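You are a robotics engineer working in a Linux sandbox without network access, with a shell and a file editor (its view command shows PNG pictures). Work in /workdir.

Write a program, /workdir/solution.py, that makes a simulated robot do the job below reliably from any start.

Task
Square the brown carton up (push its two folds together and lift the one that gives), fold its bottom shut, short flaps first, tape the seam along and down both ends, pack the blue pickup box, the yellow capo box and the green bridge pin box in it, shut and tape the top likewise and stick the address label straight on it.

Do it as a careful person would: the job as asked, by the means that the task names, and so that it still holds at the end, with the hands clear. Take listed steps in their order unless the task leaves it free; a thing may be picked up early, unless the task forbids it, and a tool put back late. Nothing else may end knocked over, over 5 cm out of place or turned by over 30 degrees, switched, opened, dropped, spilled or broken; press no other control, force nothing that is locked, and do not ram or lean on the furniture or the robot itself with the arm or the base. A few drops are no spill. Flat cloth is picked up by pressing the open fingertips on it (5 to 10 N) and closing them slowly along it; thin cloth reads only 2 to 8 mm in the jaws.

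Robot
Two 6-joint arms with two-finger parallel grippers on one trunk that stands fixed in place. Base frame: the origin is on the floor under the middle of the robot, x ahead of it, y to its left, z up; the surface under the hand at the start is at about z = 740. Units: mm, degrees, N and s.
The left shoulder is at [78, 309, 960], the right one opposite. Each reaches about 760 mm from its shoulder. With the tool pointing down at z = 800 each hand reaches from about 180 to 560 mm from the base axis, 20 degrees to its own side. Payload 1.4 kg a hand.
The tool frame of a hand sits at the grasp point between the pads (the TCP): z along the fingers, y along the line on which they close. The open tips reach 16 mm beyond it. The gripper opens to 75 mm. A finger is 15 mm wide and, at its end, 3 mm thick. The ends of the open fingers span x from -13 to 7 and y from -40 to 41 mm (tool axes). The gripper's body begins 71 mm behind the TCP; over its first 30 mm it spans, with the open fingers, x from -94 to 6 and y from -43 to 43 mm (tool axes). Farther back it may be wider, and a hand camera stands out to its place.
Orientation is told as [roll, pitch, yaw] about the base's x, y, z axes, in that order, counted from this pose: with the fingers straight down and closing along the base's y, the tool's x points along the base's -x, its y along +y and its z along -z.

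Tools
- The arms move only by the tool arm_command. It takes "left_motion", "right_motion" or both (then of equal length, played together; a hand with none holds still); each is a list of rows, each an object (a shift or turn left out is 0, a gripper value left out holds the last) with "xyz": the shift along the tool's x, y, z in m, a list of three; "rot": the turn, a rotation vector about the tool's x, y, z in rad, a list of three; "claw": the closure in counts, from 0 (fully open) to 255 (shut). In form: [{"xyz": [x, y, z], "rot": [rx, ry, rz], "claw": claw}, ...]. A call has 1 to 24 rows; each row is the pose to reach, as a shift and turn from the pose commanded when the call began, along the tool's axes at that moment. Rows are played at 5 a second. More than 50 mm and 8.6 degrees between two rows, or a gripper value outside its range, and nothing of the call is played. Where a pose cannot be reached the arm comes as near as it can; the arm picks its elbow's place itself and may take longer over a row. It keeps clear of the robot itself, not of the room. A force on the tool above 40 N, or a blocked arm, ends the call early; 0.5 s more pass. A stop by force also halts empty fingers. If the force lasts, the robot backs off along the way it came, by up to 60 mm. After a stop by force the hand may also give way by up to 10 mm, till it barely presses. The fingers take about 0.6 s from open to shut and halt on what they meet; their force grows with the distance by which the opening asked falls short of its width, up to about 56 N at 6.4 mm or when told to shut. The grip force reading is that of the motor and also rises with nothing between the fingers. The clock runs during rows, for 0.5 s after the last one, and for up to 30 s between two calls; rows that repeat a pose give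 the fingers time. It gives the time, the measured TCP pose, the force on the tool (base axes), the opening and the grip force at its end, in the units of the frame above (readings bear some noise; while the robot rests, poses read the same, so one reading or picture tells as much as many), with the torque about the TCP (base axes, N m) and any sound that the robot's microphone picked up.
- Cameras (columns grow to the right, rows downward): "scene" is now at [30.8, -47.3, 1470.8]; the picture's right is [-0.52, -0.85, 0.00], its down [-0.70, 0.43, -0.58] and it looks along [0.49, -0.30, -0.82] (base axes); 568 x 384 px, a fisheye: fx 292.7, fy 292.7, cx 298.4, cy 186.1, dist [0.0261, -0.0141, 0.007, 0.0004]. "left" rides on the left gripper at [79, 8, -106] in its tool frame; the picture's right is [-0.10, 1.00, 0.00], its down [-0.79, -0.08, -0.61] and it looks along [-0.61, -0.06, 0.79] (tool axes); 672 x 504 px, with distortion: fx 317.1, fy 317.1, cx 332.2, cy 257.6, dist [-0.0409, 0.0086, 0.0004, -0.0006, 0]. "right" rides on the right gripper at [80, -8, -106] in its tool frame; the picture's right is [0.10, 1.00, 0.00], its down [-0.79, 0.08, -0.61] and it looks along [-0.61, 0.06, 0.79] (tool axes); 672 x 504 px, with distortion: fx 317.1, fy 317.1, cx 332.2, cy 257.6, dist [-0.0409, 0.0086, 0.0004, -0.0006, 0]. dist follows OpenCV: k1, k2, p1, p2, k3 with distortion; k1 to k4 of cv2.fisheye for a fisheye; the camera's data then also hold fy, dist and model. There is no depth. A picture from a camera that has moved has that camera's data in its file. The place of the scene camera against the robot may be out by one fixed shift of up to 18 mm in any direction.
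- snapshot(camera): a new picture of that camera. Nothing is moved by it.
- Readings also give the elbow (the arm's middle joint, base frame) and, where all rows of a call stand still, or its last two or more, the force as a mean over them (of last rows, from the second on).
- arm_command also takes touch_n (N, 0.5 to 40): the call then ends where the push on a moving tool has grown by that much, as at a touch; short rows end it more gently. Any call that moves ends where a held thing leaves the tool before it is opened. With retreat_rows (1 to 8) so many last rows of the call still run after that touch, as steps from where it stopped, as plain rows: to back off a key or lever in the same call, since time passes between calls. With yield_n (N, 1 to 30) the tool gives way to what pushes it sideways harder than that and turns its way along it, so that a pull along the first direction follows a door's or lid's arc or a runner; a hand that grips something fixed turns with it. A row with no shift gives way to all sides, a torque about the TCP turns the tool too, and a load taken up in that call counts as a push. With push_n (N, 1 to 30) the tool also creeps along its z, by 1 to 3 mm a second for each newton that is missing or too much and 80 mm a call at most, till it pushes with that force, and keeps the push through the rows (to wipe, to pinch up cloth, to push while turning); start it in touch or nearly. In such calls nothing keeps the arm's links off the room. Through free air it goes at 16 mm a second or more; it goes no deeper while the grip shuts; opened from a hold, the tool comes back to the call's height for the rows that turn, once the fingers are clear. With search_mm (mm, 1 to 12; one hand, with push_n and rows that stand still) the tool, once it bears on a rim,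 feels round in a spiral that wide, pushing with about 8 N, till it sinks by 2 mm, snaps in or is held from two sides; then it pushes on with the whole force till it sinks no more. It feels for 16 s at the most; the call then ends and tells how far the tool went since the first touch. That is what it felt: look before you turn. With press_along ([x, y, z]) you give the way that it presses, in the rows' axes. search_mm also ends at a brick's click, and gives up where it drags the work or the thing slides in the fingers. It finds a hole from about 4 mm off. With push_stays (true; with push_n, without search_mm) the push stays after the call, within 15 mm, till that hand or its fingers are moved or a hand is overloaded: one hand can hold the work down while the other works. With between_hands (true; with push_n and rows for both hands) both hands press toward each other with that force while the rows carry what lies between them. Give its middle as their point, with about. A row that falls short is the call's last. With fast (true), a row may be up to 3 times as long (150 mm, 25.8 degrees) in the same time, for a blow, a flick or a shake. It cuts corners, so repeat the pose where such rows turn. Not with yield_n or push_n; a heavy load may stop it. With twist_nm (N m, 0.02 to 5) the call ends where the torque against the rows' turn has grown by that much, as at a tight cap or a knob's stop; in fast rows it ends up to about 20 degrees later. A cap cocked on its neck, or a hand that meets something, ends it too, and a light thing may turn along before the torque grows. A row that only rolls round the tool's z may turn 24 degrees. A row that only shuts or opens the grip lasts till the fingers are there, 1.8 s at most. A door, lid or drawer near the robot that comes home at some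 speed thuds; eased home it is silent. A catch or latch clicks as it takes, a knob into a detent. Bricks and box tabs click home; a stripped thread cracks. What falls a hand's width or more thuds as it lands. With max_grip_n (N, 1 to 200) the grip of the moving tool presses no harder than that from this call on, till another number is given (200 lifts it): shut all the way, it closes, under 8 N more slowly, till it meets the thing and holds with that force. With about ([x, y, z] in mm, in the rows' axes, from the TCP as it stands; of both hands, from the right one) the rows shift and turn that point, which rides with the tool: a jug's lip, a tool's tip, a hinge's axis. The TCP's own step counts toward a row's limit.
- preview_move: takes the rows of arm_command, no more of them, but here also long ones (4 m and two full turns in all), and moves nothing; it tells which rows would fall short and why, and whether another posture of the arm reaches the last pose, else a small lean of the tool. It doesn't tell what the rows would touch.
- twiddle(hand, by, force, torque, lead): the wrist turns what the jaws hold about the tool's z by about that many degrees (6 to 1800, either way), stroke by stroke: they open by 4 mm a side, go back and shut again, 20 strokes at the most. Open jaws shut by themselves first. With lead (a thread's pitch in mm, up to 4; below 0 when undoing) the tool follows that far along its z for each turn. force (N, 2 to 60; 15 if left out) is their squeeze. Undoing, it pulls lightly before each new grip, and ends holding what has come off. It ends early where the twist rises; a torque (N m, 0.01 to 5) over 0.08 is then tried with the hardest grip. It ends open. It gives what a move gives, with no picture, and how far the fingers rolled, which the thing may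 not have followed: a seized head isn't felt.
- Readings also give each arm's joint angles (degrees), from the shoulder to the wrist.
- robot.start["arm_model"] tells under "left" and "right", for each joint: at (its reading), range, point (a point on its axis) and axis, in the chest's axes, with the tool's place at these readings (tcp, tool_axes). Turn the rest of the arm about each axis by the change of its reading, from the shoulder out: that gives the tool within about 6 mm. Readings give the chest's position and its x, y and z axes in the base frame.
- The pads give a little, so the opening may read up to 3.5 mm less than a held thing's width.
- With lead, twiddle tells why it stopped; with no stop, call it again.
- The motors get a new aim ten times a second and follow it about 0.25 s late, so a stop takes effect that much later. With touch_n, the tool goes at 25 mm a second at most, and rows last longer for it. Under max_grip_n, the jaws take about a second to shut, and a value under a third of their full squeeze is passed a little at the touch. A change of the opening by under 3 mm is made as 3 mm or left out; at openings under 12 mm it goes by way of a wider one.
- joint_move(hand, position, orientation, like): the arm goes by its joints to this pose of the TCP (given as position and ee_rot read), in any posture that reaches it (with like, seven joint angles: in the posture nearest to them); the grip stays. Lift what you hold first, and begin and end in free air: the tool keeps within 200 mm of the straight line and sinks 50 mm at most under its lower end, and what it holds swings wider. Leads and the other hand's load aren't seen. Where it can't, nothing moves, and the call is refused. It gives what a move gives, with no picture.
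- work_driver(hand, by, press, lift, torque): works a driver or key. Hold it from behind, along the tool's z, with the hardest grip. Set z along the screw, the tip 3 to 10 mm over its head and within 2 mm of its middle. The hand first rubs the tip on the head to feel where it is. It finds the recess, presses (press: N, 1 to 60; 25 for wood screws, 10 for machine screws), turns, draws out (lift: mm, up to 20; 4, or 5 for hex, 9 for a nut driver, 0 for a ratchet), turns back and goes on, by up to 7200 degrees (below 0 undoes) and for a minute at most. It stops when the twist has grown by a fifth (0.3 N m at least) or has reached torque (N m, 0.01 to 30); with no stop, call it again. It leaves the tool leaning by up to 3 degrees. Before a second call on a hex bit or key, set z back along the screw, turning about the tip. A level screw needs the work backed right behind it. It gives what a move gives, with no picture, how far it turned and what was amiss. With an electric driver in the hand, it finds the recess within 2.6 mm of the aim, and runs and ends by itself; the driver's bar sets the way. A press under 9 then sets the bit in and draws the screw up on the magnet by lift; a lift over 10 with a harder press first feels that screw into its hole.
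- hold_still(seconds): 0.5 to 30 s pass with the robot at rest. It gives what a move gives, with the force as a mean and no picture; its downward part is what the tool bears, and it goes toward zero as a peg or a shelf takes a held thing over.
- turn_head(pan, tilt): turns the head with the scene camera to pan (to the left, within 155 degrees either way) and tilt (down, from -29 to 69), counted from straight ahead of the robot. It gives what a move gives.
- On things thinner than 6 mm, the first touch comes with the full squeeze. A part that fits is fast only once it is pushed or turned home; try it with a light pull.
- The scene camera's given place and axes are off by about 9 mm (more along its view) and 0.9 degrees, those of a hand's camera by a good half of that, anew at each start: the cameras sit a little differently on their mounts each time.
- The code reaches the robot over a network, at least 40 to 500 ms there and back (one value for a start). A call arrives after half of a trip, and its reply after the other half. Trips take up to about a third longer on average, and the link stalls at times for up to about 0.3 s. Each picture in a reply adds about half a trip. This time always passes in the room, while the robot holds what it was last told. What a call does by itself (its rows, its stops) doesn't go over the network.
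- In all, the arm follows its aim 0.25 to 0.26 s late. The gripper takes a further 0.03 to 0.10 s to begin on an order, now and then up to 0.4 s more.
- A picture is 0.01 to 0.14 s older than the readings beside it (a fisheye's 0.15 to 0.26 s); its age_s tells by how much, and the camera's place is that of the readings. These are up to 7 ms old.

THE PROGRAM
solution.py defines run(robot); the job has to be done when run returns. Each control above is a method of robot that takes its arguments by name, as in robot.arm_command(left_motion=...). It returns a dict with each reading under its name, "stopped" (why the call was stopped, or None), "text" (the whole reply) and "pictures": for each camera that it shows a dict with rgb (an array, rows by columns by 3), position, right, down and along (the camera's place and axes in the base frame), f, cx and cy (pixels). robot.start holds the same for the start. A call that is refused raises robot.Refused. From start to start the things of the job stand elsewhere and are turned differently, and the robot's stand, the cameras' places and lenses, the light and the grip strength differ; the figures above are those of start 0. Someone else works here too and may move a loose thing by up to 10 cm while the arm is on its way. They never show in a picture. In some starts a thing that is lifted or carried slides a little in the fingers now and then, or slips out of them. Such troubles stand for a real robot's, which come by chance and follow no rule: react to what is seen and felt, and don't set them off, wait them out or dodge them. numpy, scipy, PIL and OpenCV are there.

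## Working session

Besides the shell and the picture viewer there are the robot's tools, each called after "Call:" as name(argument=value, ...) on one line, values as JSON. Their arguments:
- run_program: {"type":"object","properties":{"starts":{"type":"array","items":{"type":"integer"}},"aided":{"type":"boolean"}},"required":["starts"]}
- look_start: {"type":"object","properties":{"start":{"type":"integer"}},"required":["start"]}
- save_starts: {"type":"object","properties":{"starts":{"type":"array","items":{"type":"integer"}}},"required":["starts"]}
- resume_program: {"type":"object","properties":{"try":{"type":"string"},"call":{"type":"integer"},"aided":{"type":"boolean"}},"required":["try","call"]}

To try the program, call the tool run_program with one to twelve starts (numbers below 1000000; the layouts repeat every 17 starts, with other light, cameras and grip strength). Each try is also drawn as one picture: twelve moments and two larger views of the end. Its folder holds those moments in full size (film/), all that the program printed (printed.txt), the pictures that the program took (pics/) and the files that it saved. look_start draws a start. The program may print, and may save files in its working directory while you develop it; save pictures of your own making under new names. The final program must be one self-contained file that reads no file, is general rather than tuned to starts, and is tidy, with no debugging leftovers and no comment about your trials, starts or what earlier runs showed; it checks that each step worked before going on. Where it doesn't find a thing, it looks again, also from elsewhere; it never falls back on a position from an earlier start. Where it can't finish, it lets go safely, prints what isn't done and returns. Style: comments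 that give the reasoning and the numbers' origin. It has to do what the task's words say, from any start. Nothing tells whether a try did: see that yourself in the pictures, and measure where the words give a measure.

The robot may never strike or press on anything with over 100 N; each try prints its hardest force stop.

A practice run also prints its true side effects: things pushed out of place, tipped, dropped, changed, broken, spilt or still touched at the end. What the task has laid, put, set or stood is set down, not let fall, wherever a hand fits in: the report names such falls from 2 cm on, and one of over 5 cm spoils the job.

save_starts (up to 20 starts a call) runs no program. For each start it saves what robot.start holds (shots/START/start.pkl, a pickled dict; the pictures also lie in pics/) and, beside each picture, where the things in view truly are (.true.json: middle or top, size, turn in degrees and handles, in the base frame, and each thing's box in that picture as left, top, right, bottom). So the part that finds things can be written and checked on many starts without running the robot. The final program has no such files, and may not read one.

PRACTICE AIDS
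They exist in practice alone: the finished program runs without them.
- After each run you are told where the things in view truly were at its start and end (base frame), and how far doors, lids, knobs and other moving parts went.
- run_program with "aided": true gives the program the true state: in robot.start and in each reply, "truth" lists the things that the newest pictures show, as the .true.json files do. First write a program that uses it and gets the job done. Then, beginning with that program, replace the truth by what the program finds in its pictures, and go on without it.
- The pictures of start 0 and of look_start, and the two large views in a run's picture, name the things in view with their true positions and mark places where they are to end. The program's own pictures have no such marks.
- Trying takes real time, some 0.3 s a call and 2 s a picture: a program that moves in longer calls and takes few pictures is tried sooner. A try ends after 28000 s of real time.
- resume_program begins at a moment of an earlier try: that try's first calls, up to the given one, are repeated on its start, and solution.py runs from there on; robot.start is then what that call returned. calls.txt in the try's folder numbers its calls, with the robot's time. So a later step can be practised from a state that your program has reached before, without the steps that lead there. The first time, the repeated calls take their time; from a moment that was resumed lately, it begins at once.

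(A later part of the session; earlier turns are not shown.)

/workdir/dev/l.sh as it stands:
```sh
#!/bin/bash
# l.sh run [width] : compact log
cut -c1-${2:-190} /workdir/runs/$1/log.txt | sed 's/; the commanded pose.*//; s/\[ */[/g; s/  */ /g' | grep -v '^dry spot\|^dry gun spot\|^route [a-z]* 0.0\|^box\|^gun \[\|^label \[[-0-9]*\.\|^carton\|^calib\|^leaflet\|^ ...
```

```bash
cd /workdir && cat src/c_plan.py
```

```text
# ------------------------------------------------------ keeping clear of things

class Block:
    """A box-shaped piece of the room."""

    def __init__(self, centre, R, size):
        self.p, self.R, self.half = np.array(centre, float), R, np.array(size, float) / 2

    def at(self, x=0.0, y=0.0, z=0.0):
        return self.p + self.R @ [x, y, z]

    def skin(self):
        """Its corners, and the middles of its edges and faces."""
        return self.p + (np.sign(BALL) * self.half) @ self.R.T


ROOM = [Block([600, 0, TABLE - 200], np.eye(3), [2000, 3000, 400]),     # the table's plane
        Block([20, 0, 790], np.eye(3), [254, 760, 204]),                # the deck that bears the arms
        Block([0, 0, 1000], np.eye(3), [90, 150, 1000])]                # the head's mast
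DECK = ROOM[1]
LENS = 20       # the radius of a hand's camera


def hand_shape(width):
    """Balls (x, y, z, radius) in the tool frame that stand for the fingers, palm, motor and camera."""
    balls = []
    for side in (1, -1):
        end, root = finger_points(width, side).reshape(2, 4, 3)
        for t in (0, 0.15, 0.33, 0.55, 0.78, 1):
            corners = end + t * (root - end)
            balls += [[*p, 0] for p in corners]
            if t > 0.3:
                balls += [[*(corners[0] + corners[2]) / 2, 0], [*(corners[1] + corners[3]) / 2, 0]]
    balls += [[x, y, -82, 14] for x in (-82, -44, -6) for y in (-33, 0, 33)]
    balls += [[-44, 0, z, 34] for z in (-115, -140)] + [[5, 0, -140, 10], [30, 0, -132, 10], [55, 0, -124, 10], [84, 0, -116, LENS]]
    return np.array(balls, float)


class Shape:
    """An arm with its hand at one opening and what it carries (balls in the tool frame)."""

    def __init__(self, arm, width, load=None):
        self.arm, self.balls = arm, hand_shape(width)
        # The fingertips may touch; farther back, more room is wanted, up to 12 mm.
        self.want = np.clip(0.2 * (TIP - self.balls[:, 2]) - 3, -3, 12)
        if load is not None:
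            self.balls, self.want = np.vstack([self.balls, load]), np.r_[self.want, np.zeros(len(load))]

    def spheres(self, pose, as_told=False):
        """Middles, radii and wanted room of the balls of the hand, its load, the wrist and the forearm.

        as_told gives them as the robot itself reckons them: at the commanded pose, and uncalibrated.
        """
        q = self.arm.joints_for(pose)
        if as_told:
            joints, along, pose = self.arm.chain(q + self.arm.wind_up(pose, q))
        else:
            joints, along, _ = self.arm.chain(q + self.arm.offset)
            joints = joints + self.arm.shift
        elbow, wrist, swivel = joints[2:5]
        back = -self.arm.side * along[4]        # the side on which the swivel's motor stands out
        reach = unit(wrist - elbow)
        tube = turn(np.degrees(np.arctan2(FOREARM[2], FOREARM[0])) * along[3]) @ reach
        limb = [[*swivel, 36], [*swivel + 45 * back, 36], [*swivel + 72 * back, 38], [*wrist, 40],
                [*(wrist + swivel) / 2 + 25 * back, 36], [*elbow, 44]]
        limb += [[*wrist - mm * tube, 35] for mm in (45, 90, 135, 180, 225)]
        limb = np.array(limb)
        return (np.vstack([pose.p + self.balls[:, :3] @ pose.R.T, limb[:, :3]]), np.r_[self.balls[:, 3], limb[:, 3]],
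                np.r_[self.want, [5] * len(limb)])


class Obstacles:
    """Blocks to keep clear of, and the other arm: its shape, followed by one or more poses."""

    def __init__(self, blocks, other=None):
        self.p, self.R, self.half = stacked(ROOM + list(blocks))
        self.other = other and {told: [np.concatenate(part) for part in zip(*(other[0].spheres(pose, told) for pose in other[1:]))]
                                for told in (False, True)}

    def gaps(self, points, which=slice(None)):
        """How far each point is from each block (the table comes first); below 0 within."""
        out = abs((points - self.p[which, None]) @ self.R[which]) - self.half[which, None]
        return np.linalg.norm(np.maximum(out, 0), axis=2) + np.minimum(out.max(2), 0)

    def spare(self, shape, pose):
        """Millimetres of room beyond what is wanted, where it is least."""
        points, radii, want = shape.spheres(pose)
        gap = self.gaps(points).min(0)
        # The robot itself keeps its commanded poses off its deck, the camera by a wider margin...
        told = shape.spheres(pose, True)[0]
        gap = np.minimum(gap, self.gaps(told, slice(1, 2))[0] + want - np.where(radii == LENS, 28, 12))
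        if self.other:
            middles, sizes, _ = self.other[False]
            gap = np.minimum(gap, (cdist(points, middles) - sizes).min(1) - 6)
            # ...and the commanded wrists and forearms (the big balls) about 4 cm from the other arm.
            middles, sizes, _ = self.other[True]
            between = cdist(told, middles) - sizes - 40 + want[:, None]
            gap = np.minimum(gap, np.where(np.maximum(radii[:, None], sizes) > 34, between, np.inf).min(1))
        return (gap - radii - want).min()


def room_between(some, others):
    """The least distance between two sets of blocks, as far as their skin points tell."""
    return min(Obstacles(a).gaps(np.vstack([block.skin() for block in b]), slice(len(ROOM), None)).min()
               for a, b in ((some, others), (others, some)))


def ease(shape, stations, at_least=-np.inf):
    """How well an arm does at (pose, obstacles) stations: below 0 it can't, and 1 is ample."""
    worst = 1.0
    for pose, obstacles in stations:
        room = shape.arm.room(pose)
        worst = min(worst, room / 12, room / 2)
        if worst > at_least:
            # Since the fingertips touch, 3 mm to spare is the most that a working pose can have.
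            worst = min(worst, obstacles.spare(shape, pose) / 6 + 0.6)
        if worst <= at_least:
            break
    return worst


def best_of(options, what, least=-0.5):
    """Of (cost, shape, stations, answer) options, the answer whose ease less its cost is greatest."""
    score, best, its_ease = -np.inf, None, -np.inf
    for cost, shape, stations, answer in sorted(options, key=lambda option: option[0]):
        if 1 - cost <= score:
            break
        found = ease(shape, stations, score + cost)
        if found - cost > score:
            score, best, its_ease = found - cost, answer, found
            DEV.best = shape, stations, answer  #dev
    DEV.chose(what, its_ease, score)  #dev
    if its_ease < least:
        raise Unreachable(f"no way to {what}")
    return best


def route(shape, obstacles, first, last):
    """Rows for a free way between two poses: the shortest clear one over up to two stops."""
    arm, chance = shape.arm, np.random.default_rng(0)
    a, b = arm.joints_for(first), arm.joints_for(last)
    ends = [min(obstacles.spare(shape, pose), 14) - 1 for pose in (first, last)]

    def stop(end, t, wide):
        """A posture near one end, or on the way, and higher up."""
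        pose = arm.pose_at(a + t * (b - a)) if end is None else end
        lift = chance.uniform(0, 1.5) * Z - chance.uniform(0, 1) * pose.R[:, 2] + chance.normal(0, 0.3, 3)
        q = arm.joints_for(pose.shifted(wide * lift))
        if (q > JOINT_HIGH + 25).all():
            q = arm.joints_for(pose) + chance.normal(0, 12, 6) - [0, 15, 0, 15, 0, 0]
        return np.clip(q + chance.normal(0, wide / 25, 6), JOINT_LOW + 8, JOINT_HIGH - 8)

    ways = [[a, b]]
    for wide in np.repeat([50, 90, 140, 200], 25):
        ways += [[a, stop(None, chance.uniform(0.2, 0.8), wide), b], [a, stop(first, 0, wide), stop(last, 1, wide), b]]
    ways.sort(key=lambda way: np.linalg.norm(np.diff(way, axis=0) * [2, 2, 2, 1, 1, 0.5], axis=1).sum())
    best = (-np.inf, None)
    for way in ways:
        poses = [first] + [Pose(at.p, at.R, last.force, last.moment) for at in map(arm.pose_at, way[1:-1])] + [last]
        rows, worst = [row for p, q in zip(poses, poses[1:]) for row in arm.swing(p, q)], 0.0
        for row in rows[len(rows) // 2:] + rows[:len(rows) // 2]:
            # Near its ends a way can't have more room than they have.
            want = min(14, *(end + (0.15 - min(end, 0) / 60) * np.linalg.norm(row.p - pose.p)
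                             for end, pose in zip(ends, (first, last))))
            worst = min(worst, obstacles.spare(shape, row) - want)
            if worst <= best[0]:
                break
        if worst > best[0]:
            best = (worst, rows)
        if worst == 0:
            break
    DEV.note('route', arm.name, round(best[0], 1), len(best[1]), np.round(ends), [round(obstacles.spare(shape, r)) for r in best[1]] if min(ends) < -6 else '')  #dev
    if best[0] < -22:
        raise Trouble(f"no free way for the {arm.name} arm")
    return best[1]
```

```bash
cd /workdir && ls runs/095_start9 | head -50; ls runs/095_start9/film; grep -n "" runs/095_start9/trace.txt | sed -n '335,365p' | cut -c1-220; grep -n "choose steady" runs/095_start*/log.txt | cut -c1-250
```

```text
calls.txt
film
film.png
log.txt
pics
printed.txt
q0003.pkl
q0005.pkl
q0007.pkl
q0009.pkl
q0011.pkl
q0013.pkl
q0015.pkl
q0017.pkl
q0019.pkl
q0021.pkl
q0025.pkl
q0027.pkl
q0029.pkl
q0031.pkl
q0033.pkl
q0035.pkl
q0037.pkl
q0039.pkl
q0041.pkl
q0046.pkl
q0047.pkl
q0048.pkl
q0050.pkl
q0051.pkl
q0064.pkl
q0065.pkl
q0066.pkl
q0071.pkl
q0072.pkl
q0073.pkl
q0096.pkl
q0097.pkl
q0098.pkl
q0103.pkl
q0104.pkl
q0105.pkl
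q0116.pkl
q0117.pkl
q0118.pkl
q0121.pkl
q0122.pkl
q0123.pkl
q0133.pkl
q0134.pkl
00_0s.png
01_42s.png
02_78s.png
03_154s.png
04_225s.png
05_306s.png
06_397s.png
07_484s.png
08_540s.png
09_590s.png
10_619s.png
11_731s.png
runs/095_start0/log.txt:270:choose steady the carton 1.0 [50, 58, 62, -40, 0] 
runs/095_start0/log.txt:662:choose steady the carton 0.97 [50, 32, 62, -40, -45] 
runs/095_start1/log.txt:292:choose steady the carton 1.0 [50, 58, 62, -40, -45] 
runs/095_start12/log.txt:251:choose steady the carton 1.0 [85, 58, 54, -40, -45] 
runs/095_start12/log.txt:614:choose steady the carton 1.0 [50, 45, 62, -55, 0] 
runs/095_start3/log.txt:309:choose steady the carton 1.0 [50, 45, 62, -40, -45] 
runs/095_start3/log.txt:799:choose steady the carton 0.97 [50, 32, 62, -40, -45] 
runs/095_start7/log.txt:365:choose steady the carton 1.0 [50, 58, 62, -25, -45] 
runs/095_start7/log.txt:413:choose steady the carton 0.99 [50, 45, 75, -40, 0] 
runs/095_start7/log.txt:461:choose steady the carton 1.0 [85, 58, 62, -40, 0] 
runs/095_start8/log.txt:284:choose steady the carton 1.0 [85, 45, 62, -40, -45] 
runs/095_start8/log.txt:650:choose steady the carton 1.0 [50, 58, 62, -40, -45] 
runs/095_start9/log.txt:292:choose steady the carton 0.96 [85, 58, 62, -40, -90] 
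```

```bash
cd /workdir && cat dev/devlib.py
```

```text
import os, time, warnings, base64, traceback
warnings.simplefilter('ignore')
np.set_printoptions(precision=1, suppress=True, linewidth=200)
def I(v): return '[' + ' '.join(f'{x:.0f}' for x in np.round(v) + 0) + ']'
def brief(m, flaps=True):
    return f"{I(m.middle)} y{yaw_of(m.R):.0f} r{m.roll} sq{m.square:.0f} " + ' '.join(f"{k[0][0].upper()}{'BT'[k[1] > 0]}{v:.0f}" for k, v in m.flaps.items() if abs(v) > 2.5 and flaps)
class Dev:
    """development hooks: logging, state saving for resume"""
    def __init__(s):
        s.f = open('log.txt', 'w', buffering=1) if os.path.exists('.link') else None
        s.tr = open('trace.txt', 'w', buffering=1) if s.f else None
        s.n = 0; s.truth = {}; s.states = {}; s.t0 = time.time(); s.gauge = None; s.job = None; s.seen = None; s.stop_at = None; s.aided = False; s.want = False
    def note(s, *a): print(*a, file=s.f)
    def hook(s, robot):
        dev = s
        class Proxy:
            start = robot.start; Refused = robot.Refused
            def __getattr__(p, name):
                def g(**kw):
                    dev.n += 1; r = getattr(robot, name)(**kw); dev.eat(r); return r
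                return g
        s.eat(robot.start); return Proxy()
    def eat(s, r):
        for t in r.get('truth') or []: s.truth[t['name']] = dict(t, n=s.n); s.aided = True
    def moved(s, b, paths):
        r = b.reply
        if s.f: print(s.n, *[f"{a.name[0]} tip {I(a.goal.p + TIP * a.goal.R[:, 2])} err {I(a.pose.p + TIP * a.pose.R[:, 2] - a.goal.p - TIP * a.goal.R[:, 2])} {a.pose.apart(a.goal)[1]:.0f}d want {I(a.goal.force)} F {I(a.force_at(a.pose.p + TIP * a.pose.R[:, 2]))} w{a.width:.0f} |" for a in paths], file=s.tr)
        if r['stopped']: s.note(s.n, 'STOP', r['stopped'][:110])
        extra = [l for l in r['text'].split('\n') if any(w in l for w in ('thud', 'short', 'clear of', 'snap'))]
        if extra: s.note(s.n, 'TEXT', extra)
    def pack(s, job):
        b = job.body; robot, reply = b.robot, b.reply; b.robot = None; b.reply = {k: v for k, v in reply.items() if k not in ('pictures', 'truth')}
        try: return dumps(dict(job=job, gauge=s.gauge, seen=s.seen))
        finally: b.robot, b.reply = robot, reply
    def step(s, job, name):
        s.note(f'== {s.n} {name} #{job.tries[name]} ({time.time() - s.t0:.0f} s)')
        job.tries[name] -= 1; s.states[s.n] = (name, s.pack(job)); job.tries[name] += 1
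        if s.f: pickle.dump(s.states, open('states.pkl', 'wb'))
        if s.stop_at and s.stop_at(job, name): raise SystemExit
    def looked(s, b, cam, r):
        c = r['pictures'][cam]; k = 1 if cam == 'scene' else -1
        cv2.imwrite(f'v{s.n:04d}{cam[0]}.jpg', c['rgb'][::k, ::k, ::-1], [1, 90])
        d = dict(c); d['rgb'] = cv2.imencode('.png', c['rgb'])[1]
        pickle.dump(dict(n=s.n, cam=cam, pic=d, truth=r.get('truth'), state=s.pack(s.job)), open(f'q{s.n:04d}.pkl', 'wb'))
    def chose(s, what, e, score):
        if e == -np.inf: return s.note('choose', what, 'NONE')
        shape, st, ans = s.best; txt = ''
        if e < 0.3:
            k = int(np.argmin([ease(shape, [x]) for x in st])); txt = f'station {k}/{len(st)} ' + why(st[k][1], shape, st[k][0])
        s.note('choose', what, round(e, 2), [x for x in ans if np.isscalar(x)] if isinstance(ans, tuple) else ans, txt)
    def surveyed(s, job, error):
        s.note('survey dz', error[2].round(1), 'front', job.front, 'border', job.border, 'leaflet', I(job.leaflet.p), 'gun', job.gun and I(job.gun.p), 'label', job.label and I(job.label.p), list(job.boxes))
        if not s.aided: return
        pairs = [(b.p, s.truth[k]['centre']) for k, b in job.boxes.items() if k in s.truth] + [(job.carton.wall('front').p, s.truth['brown carton']['centre'])]
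        if job.gun and 'red tape gun' in s.truth: pairs.append((job.gun.p + job.gun.R @ [-141.5, 50.3, 1], s.truth['red tape gun']['centre']))
        a, t = np.array(pairs, float).transpose(1, 0, 2); a0, t0 = a.mean(0), t.mean(0); a, t = a - a0, t - t0
        R = rot_z(atan2d((t[:, 0] * a[:, 1] - t[:, 1] * a[:, 0]).sum(), (t[:, :2] * a[:, :2]).sum())); s.gauge = (R, (a0 - R @ t0) * [1, 1, 0])
        s.note('gauge', (a0 - t0).round(1), round(yaw_of(R), 2), 'res', abs(a - t @ R.T).max(0).round(1))
    def at(s, p): return s.gauge[0] @ np.array(p, float) + s.gauge[1]
    def true_carton(s, like):
        """the carton as the truth has it, in the calibration's frame"""
        fresh = {k[13:]: t for k, t in s.truth.items() if k.startswith('brown carton') and t['n'] >= s.n - 2}
        if len(fresh) < 3: return None
        old = s.seen or like
        a = next((t['now'] if k != 'back wall' else 180 - t['now'] for k, t in fresh.items() if k.endswith('wall')), old.square)
        flaps = {**old.flaps, **{(k.split()[0], 1 if 'top' in k else -1): t['now'] for k, t in fresh.items() if k.endswith('flap')}}
        def res(x, R):
            m = Carton(x[:3], turn(x[3:]) @ R, a, flaps)
            r = [(m.wall(k.split()[0] if k else 'front') if not k.endswith('flap') else m.flap(k.split()[0], 1 if 'top' in k else -1)).p - s.at(t['centre']) for k, t in fresh.items() if k != 'inside']
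            return np.r_[np.ravel(r), x[3:] * 1e-3]
        f, R = min(((least_squares(res, np.r_[c.p, 0, 0, 0], args=(c.R,)), c.R) for c in (like, old)), key=lambda r: r[0].cost)
        m = s.seen = Carton(f.x[:3], turn(f.x[3:]) @ R, a, flaps); m.fresh = [k for k in fresh if k.endswith('flap')]; return m
    def watched(s, job, what, arm=None):
        if arm: return s.note('     ', s.n, what, *[f'{a.name[0]} err {I(a.pose.p - a.goal.p)} F {I(a.force_at(a.pose.p + TIP * a.pose.R[:, 2]))}' for a in job.body.arms if a is arm or a.goal.force.any()])
        c = job.carton; txt = ''
        if s.gauge:
            def off(name, p):
                t = s.truth.get(name); return I(p - s.at(t['centre'])) if t and t['n'] >= s.n - 2 else None
            if what in ('watch', 'close'):
                m = s.true_carton(c)
                if m:
                    bad = [f"{k[0][0].upper()}{'BT'[k[1] > 0]}{v:.0f}" for k, v in m.flaps.items() if abs(v - c.flaps[k]) > 5 and f"{k[0]} {'top' if k[1] > 0 else 'bottom'} flap" in m.fresh]
                    txt = f'| err {I(c.middle - m.middle)} {I(turn_of(c.R @ m.R.T))} sq{c.square - m.square:.0f} ' + ('TRUE ' + ' '.join(bad) if bad else '')
            elif what == 'gun': txt = f"gun err {off('red tape gun', job.gun.p + job.gun.R @ [-141.5, 50.3, 1])}"
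            elif what == 'label': txt = f"label err {off('address label', job.label.p)}"
            elif what in job.boxes or what in job.packed:
                t = s.truth.get(what); txt = f'err {off(what, {**job.boxes, **job.contents()}[what].p)}'
                if what in job.packed and t: txt += f" in carton {I((s.at(t['centre']) - c.middle) @ c.R)} yaw {t['yaw'] - yaw_of(c.R):.0f} tilt {t['tilt']} age {s.n - t['n']}"
        s.note('  ', s.n, what, brief(c) if what in ('watch', 'close') else '', txt)
    def peek(s, job, what):
        if not (s.f and s.aided and s.peeking): return
        job.body.look('scene'); w = [t['now'] if 'back' not in k else 180 - t['now'] for k, t in s.truth.items() if k.startswith('brown carton') and k.endswith('wall') and 'now' in t and t['n'] == s.n]
        s.note('      peek', s.n, what, w[:1], *[I(a.force_at(a.pose.p + TIP * a.pose.R[:, 2])) for a in job.body.arms])
    peeking = False
    def opening(s, job, push, most): pass
    def rolled(s, job, step):
        R = job.right; e = (R.pose.p + R.pose.R @ job.held.p - R.goal.p - R.goal.R @ job.held.p); w = job.carton.way
        s.note('     ', s.n, 'roll', I(step), 'err', I([e @ w, e @ np.cross(w, Z), e[2]]), 'w', R.width, 'L', I(job.left.pose.p - job.left.goal.p), len(job.body.heard))
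    def in_hand(s, job, what):
        job.glance(job.right) if what != 'label' else job.glance(job.left, job.right)
        t = s.truth.get('red tape gun'); R = job.right.pose
        if what == 'label' or not s.gauge or not t or t['n'] < s.n - 1: return s.note('  ', s.n, 'in hand', what, s.truth.get('address label') if what == 'label' else '')
        G = Pose(R.p + R.R @ job.held.p, R.R @ job.held.R)
        s.note('  ', s.n, 'in hand', what, 'centre', I((s.at(t['centre']) - G.p) @ G.R - [-141.5, 50.3, 1]), 'handle', I((s.at(t['handles'][0]) - G.p) @ G.R - [-235, 32, 1]), 'tilt', t['tilt'], round(np.degrees(np.arccos(G.R[2, 2]))), 'w', job.right.width)
def dumps(o):
    import io
    class P(pickle.Pickler):
        def reducer_override(p, x):
            if type(x).__name__ in ('Job', 'Body', 'Arm', 'Pose', 'Block', 'Carton'): return dict, (), None, None, iter([('__class', type(x).__name__), *x.__dict__.items()])
            return NotImplemented
    f = io.BytesIO(); P(f).dump(o); return f.getvalue()
def loads(b):
    done = {}
    def conv(x):
        if id(x) in done: return done[id(x)]
        if isinstance(x, dict) and '__class' in x:
            o = done[id(x)] = object.__new__(globals()[x['__class']]); o.__dict__.update({k: conv(v) for k, v in x.items() if k != '__class'}); return o
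        if type(x) is dict: return {k: conv(v) for k, v in x.items()}
        if type(x) in (list, tuple): return type(x)(map(conv, x))
        return x
    raw = pickle.loads(b); return conv(raw)
def why(obs,shape,pose):
    points, radii, want = shape.spheres(pose)
    gap = obs.gaps(points)-radii-want
    b,k=np.unravel_index(gap.argmin(),gap.shape)
    o=f'room {shape.arm.room(pose):.0f} q{I(shape.arm.joints_for(pose))} gap {gap.min():.0f} to {b} {I(obs.p[b])} by {I(shape.balls[k]) if k<len(shape.balls) else k-len(shape.balls)}'
    told=shape.spheres(pose,True)[0]; deck=(obs.gaps(told,slice(1,2))[0]-10-radii).min()
    if deck<5: o+=f' deck {deck:.0f}'
    if obs.other:
        for t in (False,True):
            p=shape.spheres(pose,t)[0]; m,r,_=obs.other[t]; d=cdist(p,m)-r-radii[:,None]
            if t: d=np.where(np.maximum(radii[:,None],r)>34,d-40,999)
            o+=f' other{int(t)} {d.min():.0f}'
    return o
def overlay(scale=2, most=3, pad=25):
    """crops of the last fit: green = matched, red = not; big = rim"""
    outlines, own, ok, sd = DEV.fitted; ims = []; k = 0; order = np.argsort([-len(o.block) for o in outlines])[:most]
    for i, o in enumerate(outlines):
        good = ok[k:k + len(o.block)]; k += len(o.block)
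        if i not in order: continue
        lo = np.maximum(o.pixels.min(0) - pad, 0).astype(int); hi = (o.pixels.max(0) + pad).astype(int)
        im = o.view.rgb[lo[1]:hi[1], lo[0]:hi[0]]; s = min(440 / im.shape[1], 330 / im.shape[0]); im = cv2.resize(im, None, fx=s, fy=s, interpolation=cv2.INTER_CUBIC)
        for p, g, r in zip((o.pixels - lo + .5) * s - .5, good, o.rim): cv2.circle(im, tuple((p * 16).astype(int)), 24 if r else 10, (0, 255, 0) if g else (255, 0, 0), -1, cv2.LINE_AA, 4)
        if o.view.arm: im = im[::-1, ::-1]
        t = np.zeros((330, 440, 3), np.uint8); t[:im.shape[0], :im.shape[1]] = im[:330, :440]; ims.append(t)
    return np.hstack(ims + [np.zeros((330, 440, 3), np.uint8)] * (most - len(ims)))[..., ::-1]
RESUME = None
DEV = Dev()
def dev_job(robot):
    robot = DEV.hook(robot)
    if RESUME:
        d = loads(base64.b64decode(RESUME[1])); job = DEV.job = d['job']; DEV.n, DEV.gauge, DEV.seen = RESUME[0], d['gauge'], d['seen']
        job.body.robot = robot; job.body.take(robot.start)
    else:
        job = DEV.job = Job(robot); job.survey()
    return job
def dev_run(robot, stop_at=None):
    DEV.stop_at = stop_at
    try:
        job = dev_job(robot); left = job.work(); DEV.note('END', left, DEV.n, round(time.time() - DEV.t0), 'clock', job.body.reply['clock']); print('END', left)
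        t = DEV.truth.get('address label')
        if t and DEV.gauge: DEV.note('label', I((DEV.at(t['centre']) - job.carton.middle) @ job.carton.R), 'yaw', t['yaw'] - yaw_of(job.carton.R), t['tilt'], t['size'])
    except SystemExit: DEV.note('END stop')
    except Exception: DEV.note('END crash', traceback.format_exc()); print('crash')
```

```bash
cd /workdir && awk '$1>=336 && $1<=376' runs/095_start9/trace.txt | cut -c1-200; grep -n "^ *[0-9]*\.\? " runs/095_start9/calls.txt | sed -n '345,362p' | cut -c1-160
```

```text
336 r tip [432 -334 1117] err [-1 0 -2] 0d want [0 0 0] F [-1 0 1] w22 |
337 r tip [432 -334 1117] err [0 0 1] 0d want [0 0 0] F [1 0 -1] w22 |
338 r tip [432 -334 1111] err [0 0 2] 0d want [0 0 -2] F [2 0 -2] w22 | l tip [339 -158 925] err [-5 4 -6] 2d want [0 0 -14] F [0 0 -13] w18 |
339 r tip [388 -223 1115] err [0 -5 0] 1d want [0 0 -7] F [4 2 -7] w22 | l tip [339 -158 925] err [-5 4 -6] 2d want [0 0 -14] F [0 0 -13] w18 |
340 l tip [329 -139 961] err [-1 -1 0] 0d want [0 0 0] F [0 0 0] w18 |
341 l tip [338 381 1066] err [1 0 -1] 0d want [0 0 0] F [-1 0 1] w0 |
342 r tip [315 -41 1098] err [23 -58 9] 8d want [0 0 -7] F [0 2 -7] w22 |
343 r tip [315 -41 1098] err [1 -4 -2] 1d want [0 0 -7] F [1 3 -5] w22 |
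344 r tip [301 -6 1075] err [-1 0 1] 0d want [0 0 -1] F [1 1 -1] w22 |
345 l tip [385 -115 954] err [1 -2 2] 0d want [0 0 0] F [0 0 0] w0 |
346 l tip [385 -115 954] err [1 -2 2] 0d want [0 0 0] F [0 0 0] w0 |
347 l tip [385 -115 954] err [1 1 -1] 0d want [0 0 0] F [0 0 0] w0 |
348 l tip [385 -115 954] err [0 -1 0] 0d want [0 0 0] F [0 0 0] w0 |
349 l tip [385 -115 924] err [-2 2 -8] 1d want [0 0 -14] F [0 0 -13] w0 |
350 r tip [291 20 1048] err [4 -18 20] 6d want [0 0 0] F [2 5 -6] w22 | l tip [385 -115 924] err [-2 2 -8] 1d want [0 0 -14] F [0 0 -14] w0 |
351 r tip [289 26 1048] err [4 -23 19] 7d want [0 0 0] F [2 6 -4] w22 | l tip [385 -115 924] err [-2 2 -8] 1d want [0 0 -14] F [0 0 -14] w0 |
352 r tip [286 31 1048] err [5 -28 18] 8d want [0 0 0] F [1 6 -4] w22 | l tip [385 -115 924] err [-2 2 -8] 1d want [0 0 -14] F [0 0 -14] w0 |
353 r tip [284 37 1048] err [6 -34 18] 9d want [0 0 0] F [2 7 -4] w22 | l tip [385 -115 924] err [-1 3 -8] 1d want [0 0 -14] F [0 0 -14] w0 |
354 r tip [284 37 1048] err [6 -34 18] 9d want [0 0 0] F [2 7 -4] w22 |
355 r tip [284 37 1048] err [5 -32 18] 9d want [0 0 0] F [2 8 -4] w22 |
356 r tip [284 37 1048] err [5 -29 16] 9d want [0 0 0] F [2 7 -4] w22 |
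357 r tip [284 37 1048] err [-24 51 -43] 15d want [0 0 0] F [0 -13 9] w22 |
358 r tip [284 37 1048] err [-25 51 -40] 16d want [0 0 0] F [-2 -15 10] w22 |
359 r tip [286 31 1048] err [-21 46 -38] 15d want [1 -2 0] F [-3 -17 9] w22 | l tip [385 -115 924] err [-2 5 -8] 2d want [0 1 -14] F [-1 1 -14] w0 |
360 r tip [264 89 1048] err [-6 11 -54] 8d want [1 -2 0] F [-3 -8 12] w22 | l tip [385 -115 924] err [-2 4 -8] 1d want [0 1 -14] F [-1 1 -14] w0 |
361 r tip [258 103 1048] err [-2 2 -59] 7d want [1 -2 0] F [-5 -8 13] w22 | l tip [385 -115 924] err [-1 5 -8] 2d want [0 1 -14] F [-1 1 -15] w0 |
362 l tip [384 -110 916] err [-9 -3 6] 2d want [0 0 0] F [2 0 0] w0 | r tip [256 105 989] err [2 -5 -2] 2d want [0 0 0] F [0 1 1] w22 |
363 l tip [384 -110 916] err [-10 -6 14] 3d want [0 0 0] F [2 0 -1] w20 |
364 l tip [384 -110 966] err [-8 -2 -12] 3d want [0 0 0] F [3 0 2] w20 |
365 r tip [256 105 1039] err [3 -8 -49] 4d want [0 0 0] F [-4 -3 -2] w22 |
366 l tip [375 -112 953] err [2 0 1] 1d want [0 0 0] F [0 0 0] w20 | r tip [259 97 990] err [-2 0 -2] 1d want [0 0 0] F [1 0 0] w22 |
367 l tip [375 -112 953] err [2 0 1] 1d want [0 0 0] F [0 0 0] w32 |
368 r tip [259 97 1040] err [-2 -4 -46] 4d want [0 0 0] F [-2 -4 -1] w22 |
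369 l tip [377 -113 955] err [-1 0 0] 0d want [0 0 0] F [0 0 0] w32 | r tip [257 93 994] err [1 -9 -1] 3d want [0 0 0] F [1 4 2] w22 |
370 l tip [377 -113 955] err [0 -1 0] 0d want [0 0 0] F [0 0 0] w44 |
371 l tip [377 -113 1005] err [0 -1 10] 2d want [0 0 0] F [0 0 0] w44 |
372 r tip [257 93 1044] err [1 -14 -33] 5d want [0 0 0] F [-1 1 1] w22 |
373 l tip [377 -114 1014] err [-3 2 -3] 2d want [0 0 0] F [1 -2 1] w44 | r tip [259 80 1011] err [0 -1 -1] 1d want [0 0 0] F [0 0 0] w22 |
374 l tip [377 -114 1014] err [-3 2 -6] 2d want [0 0 0] F [1 -1 1] w56 |
375 r tip [259 80 1061] err [-1 -7 -44] 4d want [0 0 0] F [-3 -4 0] w22 |
345:345 681.5 s arm_command
346:346 682.7 s arm_command
347:347 683.8 s arm_command
348:348 685.0 s arm_command
349:349 688.2 s arm_command
350:350 691.4 s arm_command
351:351 692.9 s arm_command
352:352 694.5 s arm_command
353:353 696.0 s arm_command
354:354 697.2 s arm_command
355:355 698.4 s arm_command
356:356 699.7 s arm_command
357:357 701.1 s arm_command
358:358 702.2 s arm_command
359:359 703.8 s arm_command
360:360 709.0 s arm_command
361:361 711.0 s arm_command
362:362 712.3 s arm_command
```

View /workdir/runs/095_start9/film.png

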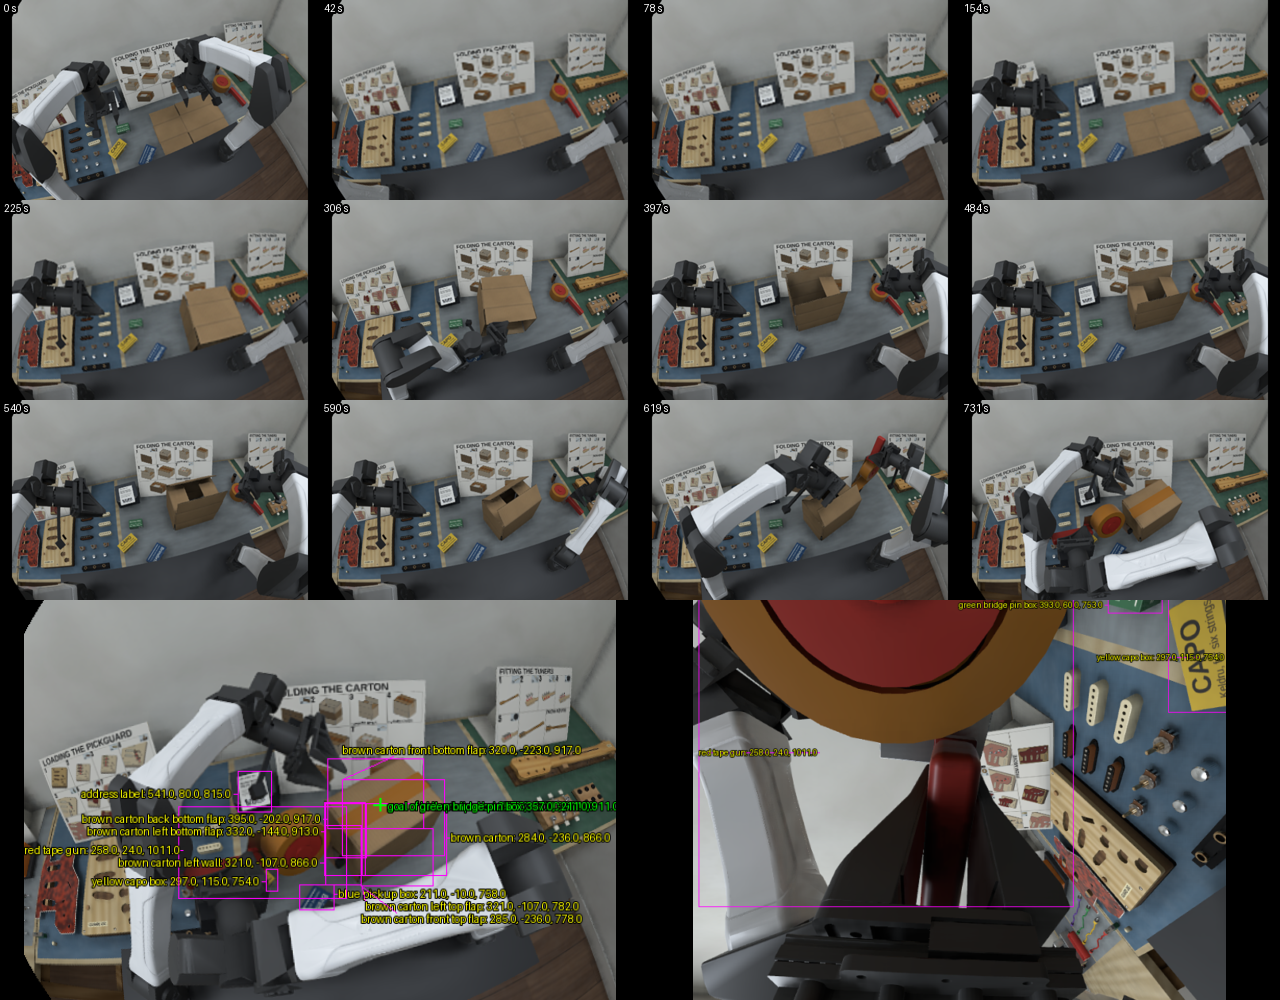

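```bash
cd /workdir && for s in 7 10; do echo "#### $s"; dev/l.sh 095_start$s 170 | grep -n "" | awk '/tape the bottom #1/{f=1} f' | cut -d: -f2- | head -64; done
```

```text
#### 7
== 315 tape the bottom #1 (532 s)
 319 gun gun err [-1 -4 4]
seize gun 22.0 51.9
 330 in hand taken centre [3 2 -3] handle [4 2 -3] tilt 0 0 w 22.0
 335 in hand upright centre [5 -4 4] handle [5 -3 7] tilt 92 90 w 22.0
 338 close [483 -213 869] y-54 r270 sq88 FB44 RB87 BB41 BT-3 LB87 | err [0 2 3] [0 0 0] sq0 
 344 shut l err [-8 3 -3] F [1 -1 -13]
 351 roll [-182 -5 2] err [-2 1 2] w 22.0 L [-7 3 -3] 0
 352 roll [-144 -5 6] err [3 0 -3] w 22.0 L [-8 3 -3] 2
353 STOP stopped in row 17 (left hand): the arm was blocked (hand on something outside)
353 TROUBLE stopped in row 17 (left hand): the arm was blocked (hand on something outside)
359 TEXT ['heard: snap']
 367 in hand back centre [2 3 -4] handle [3 3 -4] tilt 1 0 w 22.0
 385 watch [484 -214 866] y-53 r270 sq88 FB88 RB92 BB89 BT-3 LB92 | err [1 0 0] [0 0 0] sq0 
== 385 tape the bottom #2 (608 s)
 389 gun gun err [-1 -4 4]
seize gun 22.0 52.1
 397 in hand taken centre [5 2 -4] handle [5 2 -5] tilt 0 0 w 22.0
 402 in hand upright centre [5 -4 2] handle [6 -4 5] tilt 91 90 w 22.0
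 405 close [484 -214 870] y-53 r270 sq88 FB87 RB92 BB87 BT-3 LB92 | err [1 0 4] [0 0 0] sq0 TRUE BT2
 416 shut l err [-12 9 -4] F [3 -3 -14]
 423 roll [-182 -5 2] err [-5 0 1] w 22.0 L [-12 9 -4] 4
 424 roll [-182 -5 2] err [-1 -1 3] w 22.0 L [-12 9 -4] 4
 425 roll [-144 -5 6] err [3 -1 -5] w 22.0 L [-12 8 -4] 6
 426 roll [-104 0 0 6] err [-2 2 2] w 22.0 L [-12 8 -4] 6
 432 roll [-104 0 2] err [-2 0 1] w 22.0 L [-12 8 -4] 7
 433 roll [0 5 7] err [-7 -2 0] w 22.0 L [-12 8 -4] 10
 437 roll [104 35 7] err [-4 -3 0] w 22.0 L [-1 3 0] 16
 438 roll [104 49 1] err [3 0 0] w 22.0 L [-2 3 0] 16
442 STOP stopped in row 12 (left hand): the arm was blocked
442 TROUBLE stopped in row 12 (left hand): the arm was blocked
448 TEXT ['heard: snap']
 456 in hand back centre [1 1 -5] handle [1 2 -5] tilt 1 0 w 22.0
 474 watch [493 -214 865] y-54 r270 sq88 FB82 RB92 BB87 BT-3 LB92 | err [1 0 -1] [0 0 0] sq-0 TRUE FB90
== 474 tape the bottom #3 (718 s)
 478 gun gun err [-1 -4 4]
seize gun 22.0 52.0
 490 in hand taken centre [4 2 -3] handle [4 2 -3] tilt 0 0 w 22.0
 495 in hand upright centre [4 -3 3] handle [4 -4 7] tilt 92 90 w 22.0
 498 close [492 -212 870] y-54 r270 sq86 FB85 RB92 BB87 BT-3 LB92 | err [-1 2 4] [0 0 0] sq-1 
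 509 shut l err [-13 13 -3] F [3 -3 -15]
 514 roll [-182 -5 2] err [-3 0 2] w 22.0 L [-13 13 -4] 17
 515 roll [-182 -5 2] err [0 -1 2] w 22.0 L [-13 13 -3] 17
 516 roll [-144 -5 6] err [3 -3 -5] w 22.0 L [-13 12 -4] 19
 517 roll [-104 0 0 6] err [0 -1 1] w 22.0 L [-13 13 -4] 19
 523 roll [-104 0 2] err [1 1 -1] w 22.0 L [-13 13 -4] 19
 524 roll [0 5 7] err [-9 0 0] w 22.0 L [-13 13 -4] 23
 528 roll [104 35 7] err [-6 -1 -1] w 22.0 L [-1 2 0] 29
 529 roll [104 49 1] err [1 1 0] w 22.0 L [-1 2 0] 29
536 STOP stopped in row 13 (left hand): the arm was blocked (hand on something outside)
536 TROUBLE stopped in row 13 (left hand): the arm was blocked (hand on something outside)
542 TEXT ['heard: snap']
 547 in hand back centre [0 1 -4] handle [-1 2 -3] tilt 1 0 w 22.0
 565 watch [496 -212 865] y-55 r270 sq88 FB82 RB87 BB87 BT-3 LB92 | err [1 1 -1] [0 0 0] sq-0 TRUE FB90
== 565 tape the bottom #4 (842 s)
 569 gun gun err [-1 -4 4]
seize gun 22.0 52.1
 580 in hand taken centre [2 1 -2] handle [3 1 -3] tilt 0 1 w 22.0
 585 in hand upright centre [5 -3 4] handle [6 -4 6] tilt 91 90 w 22.0
 588 close [495 -212 870] y-55 r270 sq87 FB80 RB83 BB87 BT-3 LB91 | err [0 1 4] [0 0 0] sq-0 TRUE FB90
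 599 shut l err [-11 11 -4] F [2 -3 -14]
 603 roll [-182 -5 2] err [-5 1 -1] w 22.0 L [-11 10 -4] 30
 604 roll [-182 -5 2] err [-1 0 4] w 22.0 L [-11 10 -4] 30
 605 roll [-144 -5 6] err [3 -2 -5] w 22.0 L [-11 9 -4] 32
#### 10
== 251 tape the bottom #1 (458 s)
 255 gun gun err [1 -4 6]
seize gun 21.9 53.0
 269 in hand taken centre [2 2 -5] handle [2 3 -5] tilt 0 0 w 21.9
 274 in hand upright centre [10 -1 3] handle [10 1 3] tilt 89 90 w 21.9
 277 close [482 -213 868] y-53 r270 sq87 FB44 RB91 BB43 BT-3 LB90 LT3 | err [-1 0 1] [0 0 0] sq-0 
287 STOP stopped in row 2 (left hand): the arm was blocked (hand on something outside)
287 TROUBLE stopped in row 2 (left hand): the arm was blocked (hand on something outside)
 300 in hand back centre [-1 1 -7] handle [-1 3 -6] tilt 1 0 w 21.9
 318 watch [485 -214 867] y-53 r270 sq87 FB44 RB95 BB45 BT-3 LB93 LT3 | err [1 0 1] [0 0 0] sq-0 
== 318 tape the bottom #2 (530 s)
 322 gun gun err [1 -3 1]
seize gun 21.9 52.2
 334 in hand taken centre [0 0 -1] handle [0 3 -1] tilt 0 0 w 21.9
 339 in hand upright centre [10 0 7] handle [10 1 6] tilt 89 89 w 21.9
 342 close [483 -214 867] y-53 r270 sq87 FB46 RB91 BB45 BT-3 LB90 LT3 | err [-1 0 1] [0 0 0] sq-1 
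347 STOP stopped in row 2 (left hand): the arm was blocked (hand on something outside)
347 TROUBLE stopped in row 2 (left hand): the arm was blocked (hand on something outside)
 360 in hand back centre [1 3 -3] handle [1 4 -3] tilt 1 0 w 21.9
 378 watch [485 -213 867] y-53 r270 sq87 FB46 RB95 BB47 BT-3 LB93 LT3 | err [1 0 1] [0 0 0] sq-1 
== 378 tape the bottom #3 (606 s)
 382 gun gun err [2 -4 1]
seize gun 21.9 53.1
 388 in hand taken centre [1 2 -1] handle [0 3 -1] tilt 0 0 w 21.9
 393 in hand upright centre [10 -1 7] handle [10 1 6] tilt 89 89 w 21.9
 396 close [484 -214 867] y-53 r270 sq87 FB46 RB92 BB47 BT-3 LB90 LT3 | err [0 -1 1] [0 0 0] sq-1 
405 STOP stopped in row 1 (left hand): the arm was blocked (hand on something outside)
405 TROUBLE stopped in row 1 (left hand): the arm was blocked (hand on something outside)
411 TEXT ["right hand out of reach, approached as far as the arm can: row 3 (row 3: the arm can't take that pose from this posture; short by 7.0 mm and 3.0 degrees)"]
411 TROUBLE an arm fell short
 422 in hand back centre [-1 1 -4] handle [-1 2 -3] tilt 1 0 w 21.9
 440 watch [482 -193 866] y-58 r270 sq88 FB48 RB78 BB49 BT-3 LB90 LT3 | err [0 2 0] [0 0 0] sq-0 TRUE RB95
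== 440 tape the bottom #4 (683 s)
 444 gun gun err [1 -3 1]
seize gun 21.9 53.2
 452 in hand taken centre [2 1 -1] handle [2 2 -1] tilt 0 0 w 21.9
 457 in hand upright centre [11 0 1] handle [12 2 10] tilt 95 90 w 21.9
 460 close [480 -195 867] y-58 r270 sq88 FB49 RB76 BB48 BT-3 LB89 LT3 | err [-2 0 1] [0 0 0] sq0 TRUE RB95 BT2
 471 shut l err [0 5 -4] F [0 -1 -13]
 476 roll [-182 -5 2] err [-2 1 0] w 21.9 L [-1 4 -4] 0
 477 roll [-144 -5 6] err [3 -2 -5] w 21.9 L [-2 3 -4] 1
 478 roll [-104 0 0 6] err [-4 2 3] w 21.9 L [-1 5 -5] 1
484 STOP stopped in row 3 (left hand): the arm was blocked (hand on something outside)
484 TROUBLE stopped in row 3 (left hand): the arm was blocked (hand on something outside)
490 TEXT ['heard: snap']
 497 in hand back centre [6 1 -15] handle [8 3 5] tilt 13 0 w 21.9
 515 watch [481 -195 867] y-57 r270 sq87 FB91 RB96 BB89 BT-3 LB92 LT3 | err [1 0 1] [0 0 0] sq-1 
== 515 move the gun for the bottom #2 (786 s)
 518 gun gun err [0 -4 5]
seize gun 21.9 53.3
 537 watch [483 -195 867] y-57 r270 sq87 FB90 RB100 BB89 BT-3 LB92 LT3 | err [2 0 1] [0 0 0] sq-0 TRUE RB95
END tape the bottom 537 810 clock 1126.2
label [-49 52 325] yaw -37.66039803838217 0 [76.0, 114.0, 0.0]
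```

```bash
cd /workdir && for s in 0 3 8 12; do echo "#### $s"; dev/l.sh 095_start$s 150 | grep -B2 -A1 "STOP\|TROUBLE" | grep -v "^--" | head -50; done
```

```text
#### 0
 228 close [416 -225 866] y-89 r270 sq87 RB75 BB-7 BT-4 LB111 | err [2 1 0] [0 0 1] sq0 
 234 astride r err [-3 -2 -9] F [0 0 -1]
235 STOP stopped in row 1 (right hand): the held thing left the tool
237 STOP stopped in row 3 (right hand): the held thing left the tool
 246 watch [412 -228 867] y-87 r270 sq87 RB95 BB-7 BT-4 LB90 | err [0 1 1] [0 0 0] sq-0 
 783 roll [-144 -5 6] err [4 1 1] w 21.8 L [1 2 -5] 17
 784 roll [-104 0 0 6] err [1 2 3] w 21.8 L [0 4 -6] 17
789 STOP stopped in row 3 (left hand): the arm was blocked (hand on something outside)
789 TROUBLE stopped in row 3 (left hand): the arm was blocked (hand on something outside)
795 TEXT ['heard: snap']
#### 3
 220 close [415 -229 867] y-89 r270 sq87 RB72 BB-7 BT-3 LB101 | err [2 -1 0] [0 0 1] sq-0 
 222 astride r err [-3 1 -7] F [0 0 -3]
224 STOP stopped in row 3 (right hand): the held thing left the tool
 233 watch [410 -231 867] y-87 r270 sq87 RB94 BB-6 BT-3 LB91 | err [0 0 1] [0 0 0] sq0 
 304 roll [-182 -5 2] err [-2 1 0] w 21.9 L [-2 3 -5] 0
 305 roll [-144 -5 6] err [4 -1 -2] w 21.9 L [-1 1 -4] 2
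306 STOP stopped in row 17 (left hand): the arm was blocked (hand on something outside)
306 TROUBLE stopped in row 17 (left hand): the arm was blocked (hand on something outside)
313 TEXT ['heard: snap']
recheck 0.68 [-2.1 2.5 4. ]
 482 close [415 -217 823] y-77 r180 sq92 FB90 FT-3 RB90 RT-3 BB90 BT-3 LB90 | err [71 18 4] [-39 176 0] sq4 
491 STOP stopped in row 12 (right hand): the force on the tool passed its limit at 40 N (the readings are from after th
491 TROUBLE stopped in row 12 (right hand): the force on the tool passed its limit at 40 N (the readings are from after the stop)
 509 watch [402 -219 792] y-84 r90 sq88 FB90 RB90 BB90 LB90 | err [0 1 -1] [0 0 0] sq0 
== 509 pack the blue pickup box #1 (698 s)
dry left (0, 0, 0) [340. 0. 779.5]
514 TROUBLE the blue pickup box is not where it was
 530 watch [402 -219 792] y-84 r90 sq87 FB90 RB90 BB90 LB90 | err [1 1 -1] [0 0 0] sq0 
 861 in hand upright centre [2 -5 -2] handle [2 -3 1] tilt 92 90 w 21.9
 864 close [422 -211 793] y-58 r90 sq88 FB90 FT43 RB90 RT85 BB90 BT40 LB90 LT89 | err [1 2 0] [0 0 0] sq0 
870 STOP stopped in row 1 (left hand): the arm was blocked (hand on something outside)
870 TROUBLE stopped in row 1 (left hand): the arm was blocked (hand on something outside)
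 883 in hand back centre [3 1 -4] handle [2 3 -3] tilt 1 0 w 21.9
 937 roll [-144 -5 6] err [4 0 -2] w 21.9 L [-2 4 -4] 20
 938 roll [-104 0 0 6] err [0 0 2] w 21.9 L [-2 5 -5] 20
943 STOP stopped in row 3 (left hand): the arm was blocked (hand on something outside)
943 TROUBLE stopped in row 3 (left hand): the arm was blocked (hand on something outside)
949 TEXT ['heard: snap']
#### 8
 227 close [421 -233 866] y-87 r270 sq87 FB3 RB71 BB-7 LB86 | err [0 0 0] [0 0 0] sq-0 TRUE LB110
 234 astride r err [-6 1 -9] F [0 0 -2]
236 STOP stopped in row 3 (right hand): the held thing left the tool
 245 watch [420 -238 866] y-85 r270 sq88 FB5 RB94 BB-6 LB91 | err [1 0 0] [0 0 0] sq0 
 795 watch [396 -212 793] y-62 r90 sq87 FB90 FT90 RB90 RT90 BB90 BT90 LB90 LT90 | err [0 0 1] [0 0 0] sq-0 
== 795 stick the label on #1 (1161 s)
801 TROUBLE the label is not where it was
 817 watch [396 -212 792] y-62 r90 sq87 FB90 FT90 RB90 RT90 BB90 BT90 LB90 LT90 | err [0 1 0] [0 0 0] sq-0 
== 817 stick the label on #2 (1185 s)
823 TROUBLE the label is not where it was
 839 watch [395 -212 792] y-62 r90 sq87 FB90 FT90 RB90 RT90 BB90 BT90 LB90 LT90 | err [0 0 0] [0 0 0] sq-0 
== 839 stick the label on #3 (1206 s)
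850 TROUBLE the label is not where it was
 866 watch [396 -212 792] y-62 r90 sq88 FB90 FT90 RB90 RT90 BB90 BT90 LB90 LT90 | err [0 0 0] [0 0 0] sq0 
== 866 stick the label on #4 (1229 s)
874 TROUBLE the label is not where it was
 890 watch [396 -212 792] y-62 r90 sq87 FB90 FT90 RB90 RT90 BB90 BT90 LB90 LT90 | err [0 0 0] [0 0 0] sq0 
#### 12
 645 close [418 -233 792] y-94 r90 sq88 FB90 RB90 RT80 BB90 LB90 LT88 | err [2 -1 0] [0 0 1] sq0 
 648 astride r err [-7 -5 -10] F [0 0 -1]
650 STOP stopped in row 3 (right hand): the held thing left the tool
 659 watch [419 -245 793] y-96 r90 sq87 FB90 RB90 RT80 BB90 LB90 LT94 | err [3 0 0] [0 0 0] sq0 
 662 close [417 -244 792] y-95 r90 sq87 FB90 RB90 RT80 BB90 LB90 LT94 | err [2 0 0] [0 0 1] sq-0 
 669 astride r err [-6 -1 -6] F [0 0 -3]
671 STOP stopped in row 3 (right hand): the held thing left the tool
 681 watch [419 -239 793] y-95 r90 sq87 FB90 RB90 RT91 BB90 LB90 LT93 | err [3 0 0] [0 0 0] sq0 
```

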